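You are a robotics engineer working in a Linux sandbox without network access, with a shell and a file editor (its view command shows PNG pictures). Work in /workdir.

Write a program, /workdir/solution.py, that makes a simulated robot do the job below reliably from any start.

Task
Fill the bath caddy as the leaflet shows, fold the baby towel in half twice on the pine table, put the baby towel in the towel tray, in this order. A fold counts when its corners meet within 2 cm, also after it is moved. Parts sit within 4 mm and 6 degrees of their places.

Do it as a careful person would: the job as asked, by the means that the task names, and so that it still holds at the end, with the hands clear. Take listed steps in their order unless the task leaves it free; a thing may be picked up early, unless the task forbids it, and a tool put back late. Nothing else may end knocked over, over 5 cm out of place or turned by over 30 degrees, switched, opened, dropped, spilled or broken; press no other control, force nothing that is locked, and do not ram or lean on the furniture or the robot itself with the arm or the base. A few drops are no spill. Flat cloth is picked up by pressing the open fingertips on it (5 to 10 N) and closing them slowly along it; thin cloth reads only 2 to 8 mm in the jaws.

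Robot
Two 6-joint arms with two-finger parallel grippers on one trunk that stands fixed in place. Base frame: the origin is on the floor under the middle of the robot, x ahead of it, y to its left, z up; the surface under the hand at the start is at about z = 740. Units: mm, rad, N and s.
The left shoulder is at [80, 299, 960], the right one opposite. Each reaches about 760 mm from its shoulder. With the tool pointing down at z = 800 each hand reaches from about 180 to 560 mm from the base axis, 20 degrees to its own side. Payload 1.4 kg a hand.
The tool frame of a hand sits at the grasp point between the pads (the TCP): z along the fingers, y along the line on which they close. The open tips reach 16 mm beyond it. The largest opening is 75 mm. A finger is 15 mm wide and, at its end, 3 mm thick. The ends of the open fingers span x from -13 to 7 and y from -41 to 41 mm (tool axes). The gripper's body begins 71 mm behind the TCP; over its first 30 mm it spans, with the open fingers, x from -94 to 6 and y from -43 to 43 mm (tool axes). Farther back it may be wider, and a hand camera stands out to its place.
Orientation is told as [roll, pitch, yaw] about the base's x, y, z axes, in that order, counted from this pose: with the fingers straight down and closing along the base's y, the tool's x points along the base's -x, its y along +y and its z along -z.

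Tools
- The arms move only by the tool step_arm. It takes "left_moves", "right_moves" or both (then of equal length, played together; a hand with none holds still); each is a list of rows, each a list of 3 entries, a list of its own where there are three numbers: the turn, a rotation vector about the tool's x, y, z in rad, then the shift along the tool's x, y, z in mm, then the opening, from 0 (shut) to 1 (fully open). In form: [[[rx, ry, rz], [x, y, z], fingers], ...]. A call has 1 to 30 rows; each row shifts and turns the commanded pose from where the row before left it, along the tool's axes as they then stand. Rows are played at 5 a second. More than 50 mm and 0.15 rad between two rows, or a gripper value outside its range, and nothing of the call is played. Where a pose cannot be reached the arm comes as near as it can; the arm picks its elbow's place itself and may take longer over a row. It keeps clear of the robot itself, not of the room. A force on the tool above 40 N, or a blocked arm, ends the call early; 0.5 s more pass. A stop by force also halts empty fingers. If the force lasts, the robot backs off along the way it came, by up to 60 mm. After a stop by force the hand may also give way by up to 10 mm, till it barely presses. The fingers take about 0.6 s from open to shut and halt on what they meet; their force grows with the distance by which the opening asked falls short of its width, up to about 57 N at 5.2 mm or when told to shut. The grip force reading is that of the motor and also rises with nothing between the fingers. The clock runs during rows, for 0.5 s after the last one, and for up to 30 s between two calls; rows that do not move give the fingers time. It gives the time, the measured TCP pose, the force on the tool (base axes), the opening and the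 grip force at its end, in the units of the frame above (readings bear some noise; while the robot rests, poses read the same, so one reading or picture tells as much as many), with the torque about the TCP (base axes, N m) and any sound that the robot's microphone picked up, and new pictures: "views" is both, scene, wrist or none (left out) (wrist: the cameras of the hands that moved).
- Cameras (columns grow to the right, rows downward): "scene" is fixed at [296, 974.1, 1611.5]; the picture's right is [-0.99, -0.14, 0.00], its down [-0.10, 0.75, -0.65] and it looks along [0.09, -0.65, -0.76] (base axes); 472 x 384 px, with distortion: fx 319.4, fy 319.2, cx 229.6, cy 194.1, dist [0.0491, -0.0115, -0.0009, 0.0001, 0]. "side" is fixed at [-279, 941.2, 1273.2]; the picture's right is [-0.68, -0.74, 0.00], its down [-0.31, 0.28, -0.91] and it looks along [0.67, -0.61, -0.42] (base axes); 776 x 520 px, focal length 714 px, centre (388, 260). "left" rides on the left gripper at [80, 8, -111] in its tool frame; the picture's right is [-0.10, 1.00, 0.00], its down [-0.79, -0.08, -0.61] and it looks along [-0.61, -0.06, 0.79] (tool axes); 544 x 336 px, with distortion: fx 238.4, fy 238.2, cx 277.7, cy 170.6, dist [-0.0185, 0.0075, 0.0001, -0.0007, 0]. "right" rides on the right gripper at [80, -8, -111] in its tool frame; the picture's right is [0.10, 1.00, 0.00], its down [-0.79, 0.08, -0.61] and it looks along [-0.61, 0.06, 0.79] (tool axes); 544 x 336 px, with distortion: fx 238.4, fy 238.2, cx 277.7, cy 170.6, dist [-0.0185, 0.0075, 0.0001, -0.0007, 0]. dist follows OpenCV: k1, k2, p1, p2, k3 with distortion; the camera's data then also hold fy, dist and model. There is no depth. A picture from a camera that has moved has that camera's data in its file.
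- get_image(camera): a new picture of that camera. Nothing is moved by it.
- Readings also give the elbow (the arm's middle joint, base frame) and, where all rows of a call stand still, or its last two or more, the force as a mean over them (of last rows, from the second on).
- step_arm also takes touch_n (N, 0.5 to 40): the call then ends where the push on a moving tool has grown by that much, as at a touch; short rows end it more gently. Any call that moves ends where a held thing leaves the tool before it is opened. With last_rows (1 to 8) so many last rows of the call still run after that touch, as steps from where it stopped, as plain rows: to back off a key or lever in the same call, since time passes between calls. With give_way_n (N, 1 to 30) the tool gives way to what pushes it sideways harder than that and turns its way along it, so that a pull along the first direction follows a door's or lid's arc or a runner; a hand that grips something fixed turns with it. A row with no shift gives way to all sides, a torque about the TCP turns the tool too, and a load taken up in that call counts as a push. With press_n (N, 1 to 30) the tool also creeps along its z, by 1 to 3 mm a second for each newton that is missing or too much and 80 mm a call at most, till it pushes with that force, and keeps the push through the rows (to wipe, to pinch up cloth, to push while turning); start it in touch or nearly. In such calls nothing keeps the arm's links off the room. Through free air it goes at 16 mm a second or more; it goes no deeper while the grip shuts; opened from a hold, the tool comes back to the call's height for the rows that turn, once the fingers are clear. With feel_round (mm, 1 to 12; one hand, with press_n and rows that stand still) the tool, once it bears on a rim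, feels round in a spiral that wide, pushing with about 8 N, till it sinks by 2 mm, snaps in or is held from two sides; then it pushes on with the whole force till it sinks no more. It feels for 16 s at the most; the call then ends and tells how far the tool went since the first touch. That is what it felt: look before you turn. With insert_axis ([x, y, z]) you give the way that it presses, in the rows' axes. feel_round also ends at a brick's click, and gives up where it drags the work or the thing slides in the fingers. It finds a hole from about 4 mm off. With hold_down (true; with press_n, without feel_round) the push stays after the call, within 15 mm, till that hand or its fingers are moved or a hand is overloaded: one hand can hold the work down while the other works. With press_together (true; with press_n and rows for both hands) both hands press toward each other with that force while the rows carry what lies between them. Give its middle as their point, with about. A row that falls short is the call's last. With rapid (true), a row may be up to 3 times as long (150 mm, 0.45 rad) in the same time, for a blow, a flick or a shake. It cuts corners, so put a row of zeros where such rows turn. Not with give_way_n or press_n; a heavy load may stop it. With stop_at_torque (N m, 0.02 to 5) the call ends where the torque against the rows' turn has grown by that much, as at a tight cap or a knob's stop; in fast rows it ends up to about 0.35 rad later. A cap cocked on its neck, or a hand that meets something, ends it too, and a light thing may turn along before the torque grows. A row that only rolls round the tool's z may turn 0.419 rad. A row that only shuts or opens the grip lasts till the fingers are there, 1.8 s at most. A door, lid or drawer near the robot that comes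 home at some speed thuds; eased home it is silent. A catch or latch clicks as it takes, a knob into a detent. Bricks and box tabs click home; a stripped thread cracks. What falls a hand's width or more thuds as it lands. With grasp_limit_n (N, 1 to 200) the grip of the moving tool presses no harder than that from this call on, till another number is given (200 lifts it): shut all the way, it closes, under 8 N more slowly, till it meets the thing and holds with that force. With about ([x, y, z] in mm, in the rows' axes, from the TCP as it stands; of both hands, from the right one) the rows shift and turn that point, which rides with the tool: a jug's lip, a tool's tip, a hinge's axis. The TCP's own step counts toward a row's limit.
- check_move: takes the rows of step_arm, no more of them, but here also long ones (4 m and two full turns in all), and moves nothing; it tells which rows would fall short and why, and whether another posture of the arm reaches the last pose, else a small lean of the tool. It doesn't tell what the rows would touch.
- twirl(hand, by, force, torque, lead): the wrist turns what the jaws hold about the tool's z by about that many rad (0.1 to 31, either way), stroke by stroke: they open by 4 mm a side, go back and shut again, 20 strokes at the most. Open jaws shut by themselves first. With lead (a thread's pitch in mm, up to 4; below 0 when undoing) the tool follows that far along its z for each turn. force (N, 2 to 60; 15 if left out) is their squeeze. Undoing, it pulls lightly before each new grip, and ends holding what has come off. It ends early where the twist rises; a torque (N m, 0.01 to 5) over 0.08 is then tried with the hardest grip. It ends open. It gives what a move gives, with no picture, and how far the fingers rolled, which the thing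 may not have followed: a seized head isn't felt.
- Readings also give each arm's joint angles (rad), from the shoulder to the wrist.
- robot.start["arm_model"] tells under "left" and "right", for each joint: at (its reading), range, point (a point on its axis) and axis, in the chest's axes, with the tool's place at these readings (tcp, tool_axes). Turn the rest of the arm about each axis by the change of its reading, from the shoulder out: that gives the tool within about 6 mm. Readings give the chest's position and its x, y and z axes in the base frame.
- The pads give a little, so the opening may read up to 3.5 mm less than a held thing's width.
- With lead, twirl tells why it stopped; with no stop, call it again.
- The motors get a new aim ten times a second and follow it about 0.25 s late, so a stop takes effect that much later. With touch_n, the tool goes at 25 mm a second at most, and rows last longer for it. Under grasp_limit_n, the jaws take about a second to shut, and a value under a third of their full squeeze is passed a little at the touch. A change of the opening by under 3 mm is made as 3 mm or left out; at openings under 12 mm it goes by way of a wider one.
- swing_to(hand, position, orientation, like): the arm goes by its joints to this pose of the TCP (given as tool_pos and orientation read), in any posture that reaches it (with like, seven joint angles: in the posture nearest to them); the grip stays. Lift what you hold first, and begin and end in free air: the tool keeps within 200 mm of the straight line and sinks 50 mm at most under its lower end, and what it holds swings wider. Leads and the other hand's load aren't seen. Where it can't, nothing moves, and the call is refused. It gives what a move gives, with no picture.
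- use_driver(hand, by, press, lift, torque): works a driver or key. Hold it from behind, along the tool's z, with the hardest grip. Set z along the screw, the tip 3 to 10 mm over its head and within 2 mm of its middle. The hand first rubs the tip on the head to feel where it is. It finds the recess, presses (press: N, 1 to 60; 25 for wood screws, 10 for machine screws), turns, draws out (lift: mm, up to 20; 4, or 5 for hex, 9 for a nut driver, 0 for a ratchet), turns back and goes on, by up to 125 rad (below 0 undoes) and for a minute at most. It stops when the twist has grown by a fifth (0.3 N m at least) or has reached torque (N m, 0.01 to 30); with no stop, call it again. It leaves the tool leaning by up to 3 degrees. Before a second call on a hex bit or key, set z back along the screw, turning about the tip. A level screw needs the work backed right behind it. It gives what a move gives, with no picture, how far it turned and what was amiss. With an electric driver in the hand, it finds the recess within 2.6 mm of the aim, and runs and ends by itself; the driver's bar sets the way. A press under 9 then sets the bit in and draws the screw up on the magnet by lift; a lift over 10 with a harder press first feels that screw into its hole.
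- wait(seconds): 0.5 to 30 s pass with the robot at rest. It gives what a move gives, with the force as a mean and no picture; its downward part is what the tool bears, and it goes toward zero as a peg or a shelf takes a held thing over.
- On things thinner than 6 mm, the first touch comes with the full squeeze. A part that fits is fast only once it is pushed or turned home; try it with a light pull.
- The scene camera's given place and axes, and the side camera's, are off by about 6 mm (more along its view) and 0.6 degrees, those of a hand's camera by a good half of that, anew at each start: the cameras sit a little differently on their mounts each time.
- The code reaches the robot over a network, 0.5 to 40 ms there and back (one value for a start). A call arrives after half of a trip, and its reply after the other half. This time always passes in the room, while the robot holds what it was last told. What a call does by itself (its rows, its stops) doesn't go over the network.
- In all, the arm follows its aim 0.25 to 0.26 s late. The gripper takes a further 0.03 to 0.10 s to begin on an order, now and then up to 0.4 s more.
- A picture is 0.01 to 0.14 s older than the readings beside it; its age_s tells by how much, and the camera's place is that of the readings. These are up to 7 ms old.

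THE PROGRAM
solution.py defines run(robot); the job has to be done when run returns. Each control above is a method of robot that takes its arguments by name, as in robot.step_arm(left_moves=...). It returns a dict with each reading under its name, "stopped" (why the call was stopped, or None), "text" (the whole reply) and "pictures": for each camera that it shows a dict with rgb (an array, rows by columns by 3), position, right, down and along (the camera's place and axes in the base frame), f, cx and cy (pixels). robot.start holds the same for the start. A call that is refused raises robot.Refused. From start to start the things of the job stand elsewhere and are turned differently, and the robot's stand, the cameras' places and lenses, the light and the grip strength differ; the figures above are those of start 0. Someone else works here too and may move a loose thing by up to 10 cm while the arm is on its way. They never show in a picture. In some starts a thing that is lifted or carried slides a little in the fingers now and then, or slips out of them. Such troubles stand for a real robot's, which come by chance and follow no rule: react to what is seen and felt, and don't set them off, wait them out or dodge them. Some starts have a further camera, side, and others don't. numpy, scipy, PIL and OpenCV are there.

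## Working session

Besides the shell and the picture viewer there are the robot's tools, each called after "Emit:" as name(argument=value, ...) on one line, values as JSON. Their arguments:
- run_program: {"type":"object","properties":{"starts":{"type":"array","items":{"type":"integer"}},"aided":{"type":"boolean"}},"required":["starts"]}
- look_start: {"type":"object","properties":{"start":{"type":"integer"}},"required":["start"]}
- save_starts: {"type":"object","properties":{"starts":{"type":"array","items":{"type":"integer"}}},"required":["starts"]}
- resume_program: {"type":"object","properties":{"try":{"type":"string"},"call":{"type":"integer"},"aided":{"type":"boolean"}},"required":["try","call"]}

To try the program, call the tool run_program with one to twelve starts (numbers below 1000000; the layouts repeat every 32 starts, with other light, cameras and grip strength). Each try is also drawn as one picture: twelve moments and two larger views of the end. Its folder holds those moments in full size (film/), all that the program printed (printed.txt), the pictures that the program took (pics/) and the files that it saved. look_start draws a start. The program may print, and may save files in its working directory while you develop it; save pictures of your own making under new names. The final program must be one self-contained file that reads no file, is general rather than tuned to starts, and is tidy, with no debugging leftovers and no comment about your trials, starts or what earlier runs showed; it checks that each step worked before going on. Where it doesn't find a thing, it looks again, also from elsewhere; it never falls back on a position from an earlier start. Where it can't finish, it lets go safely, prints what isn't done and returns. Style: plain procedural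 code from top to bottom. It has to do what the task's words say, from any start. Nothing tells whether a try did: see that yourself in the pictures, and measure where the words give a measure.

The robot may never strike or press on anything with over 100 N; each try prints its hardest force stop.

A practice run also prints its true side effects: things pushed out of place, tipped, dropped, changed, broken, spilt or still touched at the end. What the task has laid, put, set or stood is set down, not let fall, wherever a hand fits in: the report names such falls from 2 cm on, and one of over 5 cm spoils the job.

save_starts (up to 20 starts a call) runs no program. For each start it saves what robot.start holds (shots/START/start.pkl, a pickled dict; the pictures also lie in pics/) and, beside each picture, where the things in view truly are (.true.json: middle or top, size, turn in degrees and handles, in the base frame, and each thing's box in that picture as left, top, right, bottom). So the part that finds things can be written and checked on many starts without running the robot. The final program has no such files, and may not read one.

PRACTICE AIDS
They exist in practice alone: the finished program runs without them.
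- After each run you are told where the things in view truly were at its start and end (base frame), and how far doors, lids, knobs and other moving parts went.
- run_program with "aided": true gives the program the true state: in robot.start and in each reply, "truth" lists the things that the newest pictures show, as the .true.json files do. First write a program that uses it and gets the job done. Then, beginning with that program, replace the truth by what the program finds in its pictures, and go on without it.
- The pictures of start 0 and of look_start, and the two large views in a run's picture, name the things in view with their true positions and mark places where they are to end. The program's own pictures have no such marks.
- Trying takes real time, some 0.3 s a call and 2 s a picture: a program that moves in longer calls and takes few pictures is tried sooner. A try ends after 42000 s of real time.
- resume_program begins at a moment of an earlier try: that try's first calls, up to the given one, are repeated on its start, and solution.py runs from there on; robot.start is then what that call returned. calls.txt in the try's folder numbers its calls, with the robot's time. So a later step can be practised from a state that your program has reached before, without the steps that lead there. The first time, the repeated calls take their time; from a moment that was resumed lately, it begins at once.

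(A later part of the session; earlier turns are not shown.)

```bash
cd /workdir && for r in 052 053 054 055 056 057 058; do echo $r $(ls -d runs/$r* | wc -l) $(grep -h "^STAGGER" runs/$r*/solution.py | head -1); grep -h "REL fold1" runs/$r*/log.txt | cut -c10-70; done
```

```text
052 6 STAGGER = 11.0
053 3 STAGGER = 11.0
 [ 0  2  7 17] z [10 23  3  3] max 18
 [ 5  3  4 11] z [10 14  3  3] max 12
054 1 STAGGER = 11.0
055 1 STAGGER = 11.0
056 8 STAGGER = 8.0
 [-319   10 -310   13] z [3 3 3 3] max 319
 [-327    6 -321   11] z [3 3 3 3] max 327
 [15  0 33 11] z [5 7 3 3] max 35
 [-333   -1 -332    5] z [3 3 3 3] max 333
 [-4  4 10 13] z [11 20  3  3] max 16
 [-7  6  2 13] z [11 10  3  3] max 13
 [-5  3  2 13] z [10 16  3  3] max 13
 [-6 10 24 29] z [ 9 15  3  3] max 38
 [-7  2  3 10] z [10 10  3  3] max 10
 [ 0 -3 13  5] z [ 9 18  3  3] max 14
057 1 STAGGER = 8.0
058 1 STAGGER = 8.0
```

```bash
cd /workdir && wc -l src/* dev/*.py && cat dev/build.sh && cat src/p7_towel.py
```

```text
    21 src/p0_head.py
   343 src/p1_arm.py
    29 src/p1b_solids.py
   270 src/p2_cam.py
   164 src/p3_see.py
   151 src/p4_things.py
   213 src/p5_plan.py
   420 src/p6_caddy.py
   383 src/p7_towel.py
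    27 dev/arm0.py
    97 dev/cadfit.py
    20 dev/cam0.py
   226 dev/cloth.py
    40 dev/common.py
    30 dev/errfit.py
    39 dev/kin.py
  1994 dev/lib.py
    91 dev/spy.py
    80 dev/spyt.py
    26 dev/t_cal.py
    33 dev/t_err.py
    43 dev/t_err2.py
    34 dev/t_err3.py
    14 dev/tail_f.py
    36 dev/tail_geo.py
    14 dev/tail_l.py
    19 dev/tail_nudge.py
    18 dev/tail_t.py
    15 dev/tail_x.py
    60 dev/watch.py
  4950 total
#!/bin/bash
# build.sh [tail files...] : concatenates src parts and dev tails into solution.py
cd /workdir; cat src/p*.py "$@" > solution.py; python3 -c "import ast;ast.parse(open('/workdir/solution.py').read())"; cat src/p*.py > dev/lib.py


# ---------------------------------------------------------- seeing the towel
# An edge's frame lies at its middle, with x into the cloth.

TOWEL_LENGTH, TOWEL_WIDTH = 338.0, 260.0
TOWEL_SHAPES = [(345, 260), (175, 266), (178, 138)]
TRAY_PARTS = [(block(228, 188, (0, 18, 4), (28, 18, 0)), "sky")]
TRAY_SOLID = (0, 0, 114, 94, 18, 0, 28)


def patch_box(views, colour, height):
    """The frame and the size of the least rectangle round the largest patch of a colour on a level, or None."""
    centre = np.array([450.0, -50.0])
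    charts = [from_above(view, colour_map(view, colour), centre, (800, 1200), TABLE + height, 2.0) for view in views]
    share = sum(chart * seen for chart, seen in charts) / (sum(seen for _, seen in charts) + 0.01)
    rims = cv2.findContours(cv2.morphologyEx(np.uint8(share > 0.4), cv2.MORPH_OPEN, np.ones((3, 3))), cv2.RETR_EXTERNAL, cv2.CHAIN_APPROX_NONE)[0]
    rims = [rim for rim in rims if cv2.contourArea(rim) > 2000]
    if not rims:
        return None
    rim = max(rims, key=cv2.contourArea)
    R = rot_z(wrap(np.radians(cv2.minAreaRect(rim)[2]), np.pi / 2))
    points = (centre + 2 * rim[:, 0] - np.array(share.shape[::-1]) + 1) @ R[:2, :2]
    return (R @ np.r_[(points.min(0) + points.max(0)) / 2, TABLE], R), np.ptp(points, axis=0) + 2


def edge_of(frame, size, quarter, height):
    """An edge of a rectangle and its half length: the near, right, far or left one for quarter 0 to 3."""
    R = frame[1] @ rot_z(quarter * np.pi / 2)
    return (frame[0] - R[:, 0] * size[quarter % 2] / 2 + height * UP, R), size[1 - quarter % 2] / 2


def cloth_ends(view, spots, outward, search, screens):
    """How far out from each spot the picture shows the cloth to end, and where it shows that plainly."""
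    offsets = np.arange(-search - 6, search + 6.01, 0.5)
    points = spots[:, None] + offsets[:, None] * outward
    pixels = project(view, points).reshape(*points.shape[:2], 2)
    seen = in_sight(view, pixels) & ~screened(view.p, points.reshape(-1, 3), screens).reshape(points.shape[:2])
    cloth, unseen = np.cumsum(sample(colour_map(view, "purple"), pixels), 1), np.cumsum(~seen, 1)
    drop = (2 * cloth[:, 12:-12] - cloth[:, :-24] - cloth[:, 24:]) / 12 * (unseen[:, 24:] == unseen[:, :-24])
    return offsets[12 + drop.argmax(1)], drop.max(1) > 0.6


def see_edge(views, edge, half, screens, search=35):
    """An edge of the towel and its half length, as pictures show it and the two edges beside it; None if they don't."""
    for reach in (search, 12):
        lines = [(np.array([[0, y, 0] for y in np.linspace(15 - half, half - 15, 24)]), np.array([-1, 0, 0]))]
        lines += [(np.array([[x, side * half, 0] for x in range(15, 100, 7)]), np.array([0, side, 0])) for side in (1, -1)]
        rows = []
        for (spots, outward), view in product(lines, views):
            found, plain = cloth_ends(view, placed(spots, edge), edge[1] @ outward, reach, screens)
            rows += [[*outward[:2], abs(outward[1]), np.cross(spot, outward)[2] * 1e-3, gap] for spot, gap in zip(spots[plain], found[plain])]
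        rows = np.reshape(rows, (-1, 5))
        if (rows[:, 2] == 0).sum() < 6 or (rows[:, 2] == 1).sum() < 4:
            return None
        step = robust_step(rows[:, :4], -rows[:, 4], reach / 6, np.diag(1 / np.square([40, 40, 5, 100])), np.zeros(4))[0]
        edge, half = compose(edge, (np.r_[step[:2], 0], rot_z(step[3] * 1e-3))), half + step[2]
    return edge, half


def hover_at(arm, world, point):
    """Go to high above a point, with the camera on the table ahead."""
    lean = np.interp(np.linalg.norm(point[:2] - shoulder(arm)[:2]), [260, 390, 450, 510], [-0.08, 0.14, 0.28, 0.48])
    R = rot_z(heading(arm, point)) @ rot_y(-lean) @ tool_axes(-heading(arm, point))
    follow((arm, travel(arm, world, (np.r_[point[:2], 990], R))), rest=2)


def view_table(arm, world, place):
    hover_at(arm, world, np.array(place, float))
    return look(arm)


def see_towel(world):
    """The towel's outline in pictures from both hands, and how often that shows it to be folded (None: crumpled)."""
    views = []
    for places in ([(250, 270), (250, -160)], [(390, 200), (390, -90)], [(300, 420), (330, -330)]):
        views += [view_table(arm, world, place) for arm, place in zip(world.arms, places)]
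        box = patch_box(views, "purple", 8)
        if box and len(views) > 2:
            folds = [k for k, shape in enumerate(TOWEL_SHAPES) if np.abs(box[1] - shape).max() < 28]
            return Record(views=views, frame=box[0], size=box[1], folds=folds[0] if folds else None)
    raise Trouble("the towel was not found")


def towel_edge(world, towel, quarter):
    height = (3, 7, 14)[towel.folds]
    found = see_edge(towel.views, *edge_of(*patch_box(towel.views, "purple", height), quarter, height), obstacles(world))
    if found is None:
        raise Trouble("the towel's edge was not seen")
    return found


def tray_in(view, world):
    """Find the tray in a picture, where it was or where its colour is. Its frame has x along its long sides."""
    guesses = [world.stands["tray"][0]] if "tray" in world.stands else []
    box = patch_box([view], "sky", 28)
    if box and np.abs(np.sort(box[1])[::-1] - np.multiply(TRAY_SOLID[2:4], 2)).max() < 20:
        (p, R), size = box
        guesses.append((p, rot_z(wrap(yaw_of(R) + (size[0] < size[1]) * np.pi / 2, np.pi))))
    fits = [fit_outline([view], TRAY_PARTS, pose, freedom(pose, [10, 10, 3], [10, 10, 60]), None, (12, 8, 5, 3, 2, 2)) for pose in guesses]
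    (p, R), share, count = max(fits, key=lambda fit: fit[1] * fit[2], default=((None, None), 0, 0))
    if share < 0.55 or count < 60:
        return None
    world.stands["tray"] = (levelled((np.r_[p[:2], TABLE], R)), [TRAY_SOLID])
    return world.stands["tray"][0]


def see_tray(arm, world):
    for place in [(330, -250), (400, -330), (400, -150), (270, -400), (480, -280)]:
        tray = tray_in(view_table(arm, world, place), world)
        if tray:
            return tray
    raise Trouble("the towel tray was not found")


# --------------------------------------------------------- handling the towel
# An edge is taken between one finger on the cloth and one on the table beside it.
# The hand is placed by a point of its own, most often the pinch between the tips.

PINCH = np.array([1.0, 0.0, 12.0])
TILTS = np.arange(-0.7, 0.71, 0.05)


def cloth_pose(arm, solids, point, inward, scoop, aside, opening=None):
    """The tool's pose for a pinch at a point, with the jaws closing along inward, and how awkward it is. The tips tilt
    to the left by aside, and inward as nearly by scoop as reach and solids allow. With an opening, the inner tip
    is over the point and the lower one on the table."""
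    across = np.cross(UP, inward)
    sense = np.sign(across[0] if abs(across[0]) > 0.7 else -arm.side * across[1])
    upright = rot(aside * inward) @ tool_axes(np.arctan2(sense * across[1], sense * across[0]))
    best = Record(cost=np.inf, pose=None)
    for dislike, ahead in sorted((16 * (ahead - scoop) ** 2, ahead) for ahead in ([scoop] if opening else TILTS)):
        if dislike > best.cost:
            break
        R = rot(-ahead * across) @ upright
        p = point - R @ PINCH
        if opening:
            tips = [R @ [1, side * (opening / 2 + 1.5), 16] for side in (-sense, sense)]
            p = np.r_[(point - tips[0])[:2], TABLE + 1 - min(tips[0][2], tips[1][2])]
        q = motors_for(arm, p, R)
        if slack(q) > 0.06:
            body = arm_spheres(arm, q, hand_spheres(opening) if opening else PALM)
            gap = min(clearance(body, solids), lowest(body[-len(PALM) - 3:]) - TABLE - 15)
            cost = dislike + (max(1.05 - elbow_bend(arm, q), 0) / 0.3) ** 2 + max(2 - gap, 0) ** 2
            best = Record(cost=cost, pose=(p, R)) if cost < best.cost else best
    return best


def beside(world, arm, pose):
    """The solids in the way of one arm while the other holds a pose, if any."""
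    spheres = [] if pose is None else arm_spheres(arm, motors_for(arm, *pose), PALM) + [0, 0, 0, 10]
    return gather(bodies(world) + [((np.array([x, y, z]), np.eye(3)), [(0, 0, r, r, r, -r, r)]) for x, y, z, r in spheres])


def glide(arms, paths, step=18.0, **options):
    """Take each arm's pinch straight through the poses of its path, all arms in step."""
    ways, postures = [[tool_pose(arm), *path] for arm, path in zip(arms, paths)], [[] for _ in arms]
    for k in range(1, len(ways[0])):
        count = max(len(line(arm, way[k - 1], way[k], step, PINCH)) for arm, way in zip(arms, ways))
        for arm, way, run in zip(arms, ways, postures):
            run += line(arm, way[k - 1], way[k], step, PINCH, count)
    return follow(*zip(arms, postures), **options)


def set_jaws(arms, opening):
    """Go to an opening at once. A halt because the cloth moves in the jaws does no harm."""
    for _ in range(2):
        try:
            return play([(arm, [arm.command] * 2, [opening / 75] * 2) for arm in arms], grasp_limit_n=200)
        except Trouble as trouble:
            print("While working the jaws: %s" % trouble)


def lifted(pose, height):
    return pose[0] + height * UP, pose[1]


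def hover_over(arms, world, poses, opening):
    """Bring the open hands over poses; two hands come from the sides."""
    for arm, (p, R) in list(zip(arms, poses))[::-1]:
        arm.grip = opening / 75
        wide = lifted((p + [10, 50 * arm.side, 0], R), 140) if len(arms) > 1 else lifted((p, R), 70)
        follow((arm, travel(arm, world, wide)), rest=2)
    if len(arms) > 1:
        glide(arms, [[lifted(pose, 130), lifted(pose, 70)] for pose in poses], step=25, rest=2)


def press_on(arms, poses, depth):
    """From above, press the fingertips on the cloth. Gives the poses that the hands then strive for."""
    glide(arms, [[lifted(pose, 10)] for pose in poses], step=10, learn=0.6)
    pressed = [(p - depth * (UP + 0.3 * rot_z(heading(arm, p))[:, 0]), R) for arm, (p, R) in zip(arms, poses)]
    glide(arms, [[pose] for pose in pressed], step=6, learn=0)
    return pressed


def shut_from_outside(arm, pose, way, opening):
    """Shut the jaws while the hand goes a way inward, so that the inner finger doesn't drag the top layer."""
    commands = with_leads(arm, line(arm, pose, (pose[0] + way, pose[1]), 1, count=4))[0]
    grips = [width / 75 * (width > 12) for width in np.linspace(opening, 0, 5)[1:]]
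    try:
        play([(arm, commands + commands[-1:], grips + [0])], grasp_limit_n=200)
    except Trouble as trouble:
        print("While working the jaws: %s" % trouble)
        set_jaws([arm], 0)


def release(arms, opening):
    """Let the cloth go and rise from it."""
    set_jaws(arms, opening)
    glide(arms, [[lifted(tool_pose(arm), 30)] for arm in arms], step=10, learn=0)
    glide(arms, [[lifted(tool_pose(arm), 50)] for arm in arms], step=25, learn=0)


def hand_poses(world, hold, frame, knot):
    """The poses of the holding hands at a knot (x, y, height, scoop) of a frame whose x points into the cloth
    as it lay, and their cost. At height 0 the open fingers stand on the cloth."""
    (x, y, height, scoop), poses, cost = knot, [], 0
    for arm, aside in zip(hold.arms, hold.asides):
        point = np.r_[placed(np.array([x, y + arm.side * (hold.taut if height else hold.apart) / 2, 0]), frame)[:2], TABLE + height]
        way = cloth_pose(arm, beside(world, hold.arms[0], poses[0] if poses else None), point, frame[1][:, 0], scoop, aside,
                         None if height else hold.opening)
        poses, cost = poses + [way.pose], cost + way.cost
    return poses, cost


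def reachable_poses(world, hold, frame, knot):
    poses, cost = hand_poses(world, hold, frame, knot)
    if np.isinf(cost):
        raise Trouble("the towel is out of reach")
    return poses


def plan_hold(world, arms, grip, stops):
    """A grip with its arms, its cost, and for each arm the sideways tilt that best suits all stops (frame, knot).
    That tilt stays the same till the release, or the hand would twist the cloth."""
    hold = Record(**vars(grip), arms=arms, asides=[], cost=np.inf)
    for count, arm in enumerate(arms):
        chosen, hold.cost = hold.asides[:count], np.inf
        for dislike, aside in sorted((grip.upright * (aside + arm.side * grip.splay) ** 2, aside) for aside in TILTS):
            if dislike < hold.cost:
                trial = Record(**{**vars(hold), "asides": chosen + [aside]})
                cost = dislike + sum(hand_poses(world, trial, *stop)[1] for stop in stops)
                hold.cost, hold.asides = min((hold.cost, hold.asides), (cost, trial.asides))
        if np.isinf(hold.cost):
            break
    return hold


def stand_back(world, busy):
    for arm in world.arms:
        if all(arm is not other for other in busy):
            hover_at(arm, world, shoulder(arm) + [190, 60 * arm.side, 0])


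def take_edge(world, hold, found):
    """Look at an edge of the towel from close by and grip it. Gives its frame."""
    if np.isinf(hold.cost):
        raise Trouble("the towel is out of reach")
    stand_back(world, hold.arms)
    hover_over(hold.arms, world, reachable_poses(world, hold, found[0], hold.start), hold.opening)
    close = see_edge([look(arm) for arm in hold.arms], *found, obstacles(world), 20)
    if close is None or np.linalg.norm(close[0][0] - found[0][0]) > 15:
        raise Trouble("the towel is not where it was")
    pressed = press_on(hold.arms, reachable_poses(world, hold, close[0], hold.start), hold.depth)
    if hold.advance:
        shut_from_outside(hold.arms[0], pressed[0], hold.advance * close[0][1][:, 0], hold.opening)
    else:
        set_jaws(hold.arms, 0)
    if any(arm.width < hold.least for arm in hold.arms):
        raise Trouble("the towel's edge was not caught")
    return close[0]


def carry(world, hold, frame, knots):
    """Take the held edge through knots of a frame."""
    glide(hold.arms, list(zip(*(reachable_poses(world, hold, frame, knot) for knot in knots))), learn=0)
    if any(arm.width < 0.6 * hold.least for arm in hold.arms):
        raise Trouble("the towel slipped out of the fingers")


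# ---------------------------------------------------------- folding the towel
# The first fold leaves the top layer a little to the left, because the second
# fold takes more cloth from its outer layer than from its inner one.

SINGLE = Record(opening=36.0, start=(24, 0, 0, 0.1), depth=9.0, advance=0, least=1.2, upright=12, splay=0.15, apart=222.0, taut=238.0)
DOUBLE = Record(opening=44.0, start=(33, 0, 0, 0.25), depth=9.0, advance=0, least=3.2, upright=50, splay=0, apart=0, taut=0)
FOURFOLD = Record(opening=56.0, start=(38, 0, 0, 0.3), depth=9.0, advance=20, least=6.0, upright=20, splay=0, apart=0, taut=0)
STAGGER = 13.0
HEM = 27.0
SHORTFALL = 9.0
CLEAR_OF_TRUNK = 230.0


def slide_out(world, towel, distance):
    """Press the open fingertips on the flat towel's far end and draw it away from the robot."""
    frame = compose(towel.frame, (np.array([towel.size[0] / 2 - 75, 18, 0]), rot_z(np.pi / 2)))
    ends = [(frame, (0, 0, 0, 0)), ((frame[0] + [distance, 0, 0], frame[1]), (0, 0, 0, 0))]
    flat = Record(**{**vars(SINGLE), "apart": 0.0, "splay": 0.0})
    hold = min((plan_hold(world, [arm], flat, ends) for arm in world.arms), key=lambda hold: hold.cost)
    if np.isinf(hold.cost):
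        raise Trouble("the towel is out of reach")
    start, end = (reachable_poses(world, hold, *stop) for stop in ends)
    stand_back(world, hold.arms)
    hover_over(hold.arms, world, start, hold.opening)
    press_on(hold.arms, start, 6)
    glide(hold.arms, [[lifted(end[0], -6)]], step=8, learn=0)
    release(hold.arms, hold.opening)


def room_for(frame, solids, xs, y):
    """The least gap between the solids and a line on the table, along a frame's x."""
    return clearance(np.c_[placed(np.array([[x, y, 5] for x in xs], float), frame), np.zeros(len(xs))], solids)


def free_place(world, nearest):
    """A frame for the first fold's line, close to the nearest one possible, with room for the cloth and for a finger at its right."""
    solids = obstacles(world)
    rims = [(range(-20, 180, 10), 130 + STAGGER, 14), (range(-20, 180, 10), -130, 10), (range(65, 110, 10), -130, 36)]

    def crowding(shift):
        frame = compose(nearest, (np.r_[shift, 0], np.eye(3)))
        lacks = [max(wanted - room_for(frame, solids, xs, y), 0) for xs, y, wanted in rims]
        return np.square(lacks) @ [1, 1, 0.4] + np.square(shift) @ [0.02, 0.01]
    return compose(nearest, (np.r_[min(product(range(0, 71, 10), range(-60, 61, 3)), key=crowding), 0], np.eye(3)))


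def turned_back(frame):
    return frame[0], frame[1] @ rot_z(np.pi)


def fold_away(world, towel):
    """The first fold: both hands take the near edge, draw the towel flat and lay that edge on the far one."""
    found = towel_edge(world, towel, 0)
    p, R = found[0]
    slant = SINGLE.apart / 2 * abs(R[1, 0])
    if p[0] - slant < CLEAR_OF_TRUNK:
        return slide_out(world, towel, CLEAR_OF_TRUNK + 25 - p[0] + slant)
    fold = free_place(world, (np.r_[(p + (np.clip(p[0] - 15, 270, 310) + slant - p[0]) * R[:, 0])[:2], TABLE], R))
    far = compose(fold, (np.array([TOWEL_LENGTH / 2, 0, 3]), np.eye(3)))
    draw = [(max(CLEAR_OF_TRUNK + slant - fold[0][0], -65), 0, 25, 0), (-65, 0, 166, 0)]
    lay = [(x, STAGGER, height, 0) for x, height in ((-169, 158), (-72, 88), (-HEM - 2, 43))]
    hold = plan_hold(world, world.arms, SINGLE, [(found[0], SINGLE.start), (fold, draw[0]), (fold, draw[1]), (far, lay[-1])])
    edge = take_edge(world, hold, found)
    held = np.mean([placed(placed(PINCH, tool_pose(arm)), invert(edge))[0] for arm in hold.arms])
    carry(world, hold, edge, [(held, 0, 20, 0.05)])
    carry(world, hold, fold, draw)
    seen = see_edge([look(arm) for arm in hold.arms], turned_back(far), TOWEL_WIDTH / 2, obstacles(world), 45)
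    carry(world, hold, turned_back(seen[0]) if seen else far, lay)
    release(hold.arms, 52)


def fold_aside(world, towel):
    """The second fold: one hand takes the middle of the right edge and lays it on the left one.
    The hand has to stay upright for that, so the right one may first draw the towel its way."""
    edge, half = found = towel_edge(world, towel, 1)
    solids, ways = obstacles(world), []
    room = room_for((edge[0], edge[1] @ rot_z(np.pi / 2)), solids, range(-30, 31, 10), 0)
    grip = Record(**{**vars(DOUBLE), "start": (33, 0, 0, np.interp(room, [25, 36], [0.05, 0.25]))})
    for arm, draw in [(world.arms[0], 0)] + [(world.arms[1], draw) for draw in range(0, 151, 30)]:
        left = compose(edge, (np.array([TOWEL_WIDTH + STAGGER - draw, 0, 0]), np.eye(3)))
        if draw and room_for((left[0], left[1] @ rot_z(np.pi / 2)), solids, range(-90, 91, 10), TOWEL_WIDTH / 2 + 6) < 38:
            break
        hold = plan_hold(world, [arm], grip, [(edge, grip.start), (left, (-HEM - 8, 0, 52, -0.15))])
        ways.append((hold.cost + (draw / 150) ** 2, hold, draw, left))
    _, hold, draw, left = min(ways, key=lambda way: way[0])
    carry(world, hold, take_edge(world, hold, found), [(10, 0, 12, 0.25), (96 - draw, 0, 105, 0), (125 - draw, 0, 118, 0)])
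    seen = see_edge([look(hold.arms[0])], turned_back(left), half, solids, 35)
    left, ahead = (turned_back(seen[0]), np.clip(seen[1] - half, -6, 6) + SHORTFALL) if seen else (left, SHORTFALL)
    carry(world, hold, left, [(x - 8, -ahead, height, -0.15) for x, height in ((-60, 90), (-HEM, 52))])
    release(hold.arms, 52)


def put_in_tray(world, towel):
    """Take the folded towel by its back and draw it over the rim into the tray."""
    arm, across = world.arms[1], (np.zeros(3), rot_z(np.pi / 2))
    tray, found = compose(see_tray(arm, world), across), towel_edge(world, towel, 1)
    way = [(150, 0, 70, 0.3), (100, 0, 80, 0.3), (40, 0, 76, 0.3), (-25, 0, 52, 0.3), (-62, 0, 24, 0.2)]
    hold = plan_hold(world, [arm], FOURFOLD, [(found[0], FOURFOLD.start), (tray, way[0]), (tray, way[-1])])
    carry(world, hold, take_edge(world, hold, found), [(-15, 0, 22, 0.3)])
    carry(world, hold, tray, way[:2])
    seen = tray_in(look(arm), world)
    carry(world, hold, compose(seen, across) if seen else tray, way[2:])
    release([arm], arm.width + 22)
```

```bash
cd /workdir && cat src/p0_head.py src/p1_arm.py
```

```text
"""Fill the bath caddy, fold the baby towel twice and lay it in the towel tray.

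Both arms are first calibrated on the caddy with their hand cameras. After that every
thing is measured in a picture just before it is gripped, in the hand, and in its place.
Units are mm and rad, in the base frame.
"""
from itertools import product
from types import SimpleNamespace as Record

import cv2
import numpy as np
from scipy.optimize import least_squares
from scipy.spatial.transform import Rotation

TABLE = 740.0
UP = np.array([0.0, 0.0, 1.0])


class Trouble(Exception):
    """A step did not work out; the text says why."""


# ---------------------------------------------------------------- kinematics

DOWNWARD = np.diag([-1.0, 1.0, -1.0])
WRIST_TO_TCP = np.array([44.0, 0.0, 166.3])
FOREARM = np.hypot(60.0, 245.0)
JOINT_LOW = np.array([-1.9, -1.535, 0.035, -1.535, -1.535, -2.059])
JOINT_HIGH = np.array([1.9, 2.059, 3.054, 1.535, 1.535, 2.059])


def rot_x(a):
    c, s = np.cos(a), np.sin(a)
    return np.array([[1, 0, 0], [0, c, -s], [0, s, c]])


def rot_y(a):
    c, s = np.cos(a), np.sin(a)
    return np.array([[c, 0, s], [0, 1, 0], [-s, 0, c]])


def rot_z(a):
    c, s = np.cos(a), np.sin(a)
    return np.array([[c, -s, 0], [s, c, 0], [0, 0, 1]])


def rot(vector):
    return cv2.Rodrigues(np.array(vector, float))[0]


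def rot_vector(R):
    return Rotation.from_matrix(R).as_rotvec()


def unit(vector):
    return vector / np.linalg.norm(vector)


def wrap(a, period=2 * np.pi):
    return (a + period / 2) % period - period / 2


def yaw_of(R):
    return np.arctan2(R[1, 0], R[0, 0])


def compose(a, b):
    return a[0] + a[1] @ b[0], a[1] @ b[1]


def invert(pose):
    return -pose[1].T @ pose[0], pose[1].T


def placed(points, pose):
    return points @ pose[1].T + pose[0]


def tool_axes(yaw, lean=0.0):
    """Fingers closing level, across the direction yaw, with their tips leaning toward it."""
    return rot_z(yaw) @ rot_y(-lean) @ DOWNWARD


def shoulder(arm):
    return np.array([60.0, 300.0 * arm.side, 960.0]) + arm.shift


def as_drawn(arm):
    """The arm without its calibration, as its readings have it."""
    return Record(side=arm.side, shift=np.zeros(3), tilt=np.eye(3))


def heading(arm, point):
    return np.arctan2(point[1] - 300.0 * arm.side, point[0] - 60.0)


def chain(arm, q):
    """The tool's pose, and a point on and the direction of each joint's axis."""
    base = arm.tilt @ rot_z(q[0])
    upper = base @ rot_y(q[1])
    fore = upper @ rot_y(q[2])
    hand = fore @ rot_y(q[3])
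    R = hand @ rot_x(q[4]) @ rot_z(q[5])
    points = shoulder(arm) + np.cumsum(
        [np.zeros(3), base[:, 0] * 20, upper[:, 2] * 264, fore @ [-60, 0, 245], hand[:, 2] * 74, np.zeros(3)], 0)
    axes = np.array([base[:, 2], base[:, 1], base[:, 1], base[:, 1], hand[:, 0], R[:, 2]])
    return points[5] + R @ WRIST_TO_TCP, R, points, axes


def forward(arm, q):
    return chain(arm, q)[:2]


def inverse(arm, p, R):
    """Joint angles for a tool pose, or None beyond the arm's length."""
    w = (p - R @ WRIST_TO_TCP - shoulder(arm)) @ arm.tilt
    turn = np.arctan2(w[1], w[0])
    M = rot_z(-turn) @ arm.tilt.T @ R
    pitch = np.arctan2(M[0, 2], M[2, 2]) % (2 * np.pi)
    N = rot_y(-pitch) @ M
    u, v = np.hypot(w[0], w[1]) - 20 - 74 * np.sin(pitch), w[2] - 74 * np.cos(pitch)
    c = (u * u + v * v - 264 ** 2 - FOREARM ** 2) / (2 * 264 * FOREARM)
    if abs(c) > 1:
        return None
    bend = np.arccos(c)
    q1 = np.arctan2(u, v) - np.arctan2(FOREARM * np.sin(bend), 264 + FOREARM * np.cos(bend))
    q2 = bend + np.arctan2(60, 245)
    return np.array([turn, q1, q2, pitch - q1 - q2, np.arctan2(-N[1, 2], N[2, 2]), np.arctan2(-N[0, 1], N[0, 0])])


def motors_for(arm, p, R):
    """Motor angles that bring the calibrated tool to a pose, or None."""
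    q = inverse(arm, np.asarray(p, float), R)
    return None if q is None else q - arm.offsets


def slack(q):
    """How far a posture is from the ends of the joints and from the stretched elbow."""
    if q is None:
        return -1.0
    return min((q - JOINT_LOW).min(), (JOINT_HIGH - q).min(), (q[2] - 0.42) / 2)


def elbow_bend(arm, q):
    """The elbow's angle, less what a forward shift of the shoulder takes of it. Under about 1, the tool strays from its readings."""
    return 0.24 + np.arccos(min(np.cos(q[2] - 0.24) + max(arm.shift[0], 0) / 129, 1))


def reaches(arm, p, R, margin=0.04):
    return slack(motors_for(arm, p, R)) > margin


# -------------------------------------------------------------------- motion
# A joint sticks until its command leads it by a certain angle. That lead is added
# to the commands, and trimmed from the readings wherever the arm stops in free air.

GEAR_PLAY = np.array([0.35, 0.06, 0.025, 0.06, 0.1, 0.12])
PLAY_ENDS = np.array([0.008, 0.04, 0.03, 0.03, 0.03, 0.03])
RUN_IN = np.array([[0.006, 0.008, 0.012, 0.012, 0.008, 0.01], [0.006, 0.026, 0.012, 0.012, 0.008, 0.01]])
ROW_UNITS = np.repeat([np.radians(0.01), 0.1], 3)


def read_pose(reply, hand):
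    R = Rotation.from_euler("xyz", reply[hand + "_orientation"]).as_matrix() @ DOWNWARD
    return np.array(reply[hand + "_tool_pos"], float), R


def take_readings(arm, reply):
    q = inverse(as_drawn(arm), *read_pose(reply, arm.hand))
    arm.q = arm.q if q is None else q
    arm.width = reply[arm.hand + "_gripper_width"]


def new_arm(robot, hand):
    arm = Record(robot=robot, hand=hand, side=1 if hand == "left" else -1, grip=1.0, q=None,
                 offsets=np.zeros(6), shift=np.zeros(3), tilt=np.eye(3), trim=np.zeros((2, 6)), remainder=np.zeros(6))
    take_readings(arm, robot.start)
    arm.command = arm.q.copy()
    p, R = read_pose(robot.start, hand)
    view = view_of(robot.start["pictures"][hand])
    arm.mount = arm.given_mount = (R.T @ (view.p - p), R.T @ view.R)
    return arm


def gear_angles(arm):
    """The motor angles less the play that the motors' pull takes up."""
    return arm.q - GEAR_PLAY * np.clip(arm.command - arm.q, -PLAY_ENDS, PLAY_ENDS)


def tool_pose(arm):
    return forward(arm, gear_angles(arm) + arm.offsets)


def leads(arm, q):
    """The leads at which the joints begin to turn backward (row 0) and forward (row 1)."""
    reach = np.linalg.norm((chain(arm, q)[2][4] - shoulder(arm))[:2])
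    band = np.array([6.5, 6 + 0.048 * reach, 16.5, 18, 16, 13]) * 1e-3
    middle = np.array([0, -4, 0, -1, 0, 0]) * 1e-3
    return np.array([middle - band, middle + band]) + arm.trim


def row_between(arm, a, b, grip):
    """The row from one joint command to another; what its rounding loses is carried over."""
    (pa, Ra), (pb, Rb) = forward(arm, a), forward(arm, b)
    wanted = np.r_[rot_vector(Ra.T @ Rb), Ra.T @ (pb - pa)] + arm.remainder
    row = np.round(wanted / ROW_UNITS) * ROW_UNITS
    arm.remainder = wanted - row
    return [row[:3].tolist(), row[3:].tolist(), float(grip)]


def row_size(arm, a, b):
    """The way between two joint commands, as a share of the longest row."""
    (pa, Ra), (pb, Rb) = forward(arm, a), forward(arm, b)
    return max(np.linalg.norm(pb - pa) / 45, np.linalg.norm(rot_vector(Ra.T @ Rb)) / 0.135)


def regain_command(arm, reply):
    """Where the arm stopped or fell short, the command is unknown: set it to the pose that the arm has."""
    arm.command, arm.remainder = arm.q.copy(), np.zeros(6)
    try:
        take_readings(arm, arm.robot.swing_to(hand=arm.hand, position=reply[arm.hand + "_tool_pos"], like=reply[arm.hand + "_joint angles"],
                                              orientation=reply[arm.hand + "_orientation"]))
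    except arm.robot.Refused:
        pass


def play(tracks, **options):
    """Send joint commands. A track is (arm, commands, openings); all are equally long."""
    arms = [track[0] for track in tracks]
    rows, sent = [], [[arm.command for arm in arms]]
    for k in range(len(tracks[0][1])):
        starts, goals = sent[-1], [np.clip(track[1][k], JOINT_LOW + 0.002, JOINT_HIGH - 0.002) for track in tracks]
        parts = 1
        while any(row_size(arm, a + (b - a) * n / parts, a + (b - a) * (n + 1) / parts) > 1
                  for arm, a, b in zip(arms, starts, goals) for n in range(parts)):
            parts += 1
        for n in range(parts):
            sent.append([a + (b - a) * (n + 1) / parts for a, b in zip(starts, goals)])
            rows.append([row_between(arm, a, b, track[2][k]) for arm, a, b, track in zip(arms, sent[-2], sent[-1], tracks)])
    for first in range(0, len(rows), 30):
        last = min(first + 30, len(rows))
        moves = {arm.hand + "_moves": [row[i] for row in rows[first:last]] for i, arm in enumerate(arms)}
        try:
            reply = arms[0].robot.step_arm(**moves, **options)
        except arms[0].robot.Refused as refusal:
            raise Trouble("a move was refused: %s" % refusal)
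        for i, arm in enumerate(arms):
            take_readings(arm, reply)
            arm.command, arm.grip = sent[last][i], rows[last - 1][i][2]
        if reply["stopped"]:
            for arm in arms:
                regain_command(arm, reply)
            raise Trouble(str(reply["stopped"]))
    return reply


def with_leads(arm, postures):
    """Commands that make the joints follow a list of postures, and each joint's last run in one direction."""
    lead, at, run, commands = arm.command - arm.q, arm.q.copy(), np.zeros(6), []
    for q in postures:
        step = np.where(np.abs(q - at) > 0.0012, q - at, 0)
        backward, onward = leads(arm, q)
        lead = np.where(step > 0, onward, np.where(step < 0, backward, lead))
        run = np.where(run * step < 0, step, run + step)
        at = at + step
        commands.append(at + lead)
    return commands, run


def follow(*tracks, rest=1, learn=0.15, settle=0, **options):
    """Run (arm, postures) tracks together and come to rest; learn is 0 where the tool may touch something.
    Settling rows hardly move, and even out the scatter of the last step."""
    plans = [(arm, *with_leads(arm, postures)) for arm, postures in tracks]
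    ends = [0.0005 * (k % 2) for k in range(1, settle + 1)] + [0] * rest
    reply = play([(arm, commands + [commands[-1] + end * np.sign(run) for end in ends], [arm.grip] * (len(commands) + len(ends)))
                  for arm, commands, run in plans], **options)
    for (arm, postures), (_, _, run) in zip(tracks, plans):
        for j in np.flatnonzero(np.abs(run) > 0.003):
            arm.trim[int(run[j] > 0), j] += learn * np.clip(postures[-1][j] - arm.q[j], -0.02, 0.02)
        arm.trim = arm.trim.clip(-0.03, 0.03)
        if learn and np.abs(postures[-1] - arm.q).max() > 0.05:
            regain_command(arm, reply)
            arm.trim[:] = 0
    return reply


def line(arm, start, end, step, about=np.zeros(3), count=None):
    """Postures on the straight way between two tool poses; about is the tool's point that goes straight."""
    (pa, Ra), (pb, Rb) = start, end
    a, b = pa + Ra @ about, np.asarray(pb, float) + Rb @ about
    turn = rot_vector(Ra.T @ Rb)
    count = count or int(max(np.linalg.norm(b - a) / step, np.linalg.norm(turn) / (step * 0.004))) + 1
    postures = []
    for k in range(1, count + 1):
        R = Ra @ rot(turn * k / count)
        postures.append(motors_for(arm, a + (b - a) * k / count - R @ about, R))
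    if min(slack(q) for q in postures) < -0.03:
        raise Trouble("a pose is out of reach")
    return postures


def run_in(arm, p, R, back, rows=4):
    """Postures that come to a pose from p + back so that every joint ends turning one known way."""
    goal, start = motors_for(arm, p, R), motors_for(arm, p + back, R)
    if goal is None or start is None:
        raise Trouble("a pose is out of reach")
    way = np.where(goal - start < -0.002, -1, 1)
    span = way * np.maximum(np.abs(goal - start), np.where(way > 0, RUN_IN[1], RUN_IN[0]))
    return [goal - span * k / rows for k in (rows, *range(rows, -1, -1))]


def move(arm, p, R, back=None, within=2.0, tries=4, step=30.0, about=np.zeros(3)):
    """Go straight to a pose. With back, arrive from that offset, again and again till the tool's
    point about is within so many mm. Gives the error left."""
    p = np.asarray(p, float)
    if back is None:
        follow((arm, line(arm, tool_pose(arm), (p, R), step, about)))
    for attempt in range(0 if back is None else tries):
        way = line(arm, tool_pose(arm), (p + back, R), step, about)[:-1]
        follow((arm, way + run_in(arm, p, R, back)), learn=0.6 / (1 + 0.4 * attempt), settle=4)
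        error = miss(arm, p, R, about)
        if np.linalg.norm(error - 0.6 * back * (error @ back) / (back @ back)) < within:
            break
        if attempt and np.linalg.norm(error) > 9:
            raise Trouble("the hand did not get to its goal")
    return miss(arm, p, R, about)


def miss(arm, p, R, about=np.zeros(3)):
    """The way from where the tool's point about is to where a pose puts it."""
    at, axes = tool_pose(arm)
    return p - at + (R - axes) @ about


def sink(arm, p, R, about, depth):
    """From a pose that was reached from above, go on down step by step till the tool bears on something.
    Gives the way from that pose to where the tool's point about met it, or to the end."""
    before = motors_for(arm, p, R)
    lead, ways = arm.command - before, [-miss(arm, p, R, about)]
    drops = np.unique(np.minimum(np.cumsum([0, 3, 3, 3, 3] + [4] * 20), depth))
    for k in range(1, len(drops)):
        q = line(arm, (p, R), (p - drops[k] * UP, R), 0, count=1)[0]
        play([(arm, [q + lead + end * np.sign(q - before) for end in (0, 0.0005, 0, 0)], [arm.grip] * 4)])
        ways.append(-miss(arm, p, R, about))
        if k > 2 and ways[k - 2][2] - ways[k][2] < 0.45 * (drops[k] - drops[k - 2]):
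            return np.r_[ways[k - 1][:2], ways[k][2]]
        before = q
    return ways[-1]


def joint_line(start, goal, step=0.09):
    count = int(np.abs(goal - start).max() / step) + 1
    return [start + (goal - start) * (k + 1) / count for k in range(count)]


def swing(arm, goal):
    """Go by the joints to a posture."""
    follow((arm, joint_line(arm.q, goal)), rest=3, learn=0.15)


def set_fingers(arm, opening, rows=1, **options):
    """Go to an opening in mm, evenly over so many rows."""
    grips = np.linspace(min(arm.grip, max(arm.width, opening) / 75), opening / 75, rows + 1)[1:].clip(0, 1)
    return play([(arm, [arm.command] * (rows + 1), [*grips, grips[-1]])], **options)
```

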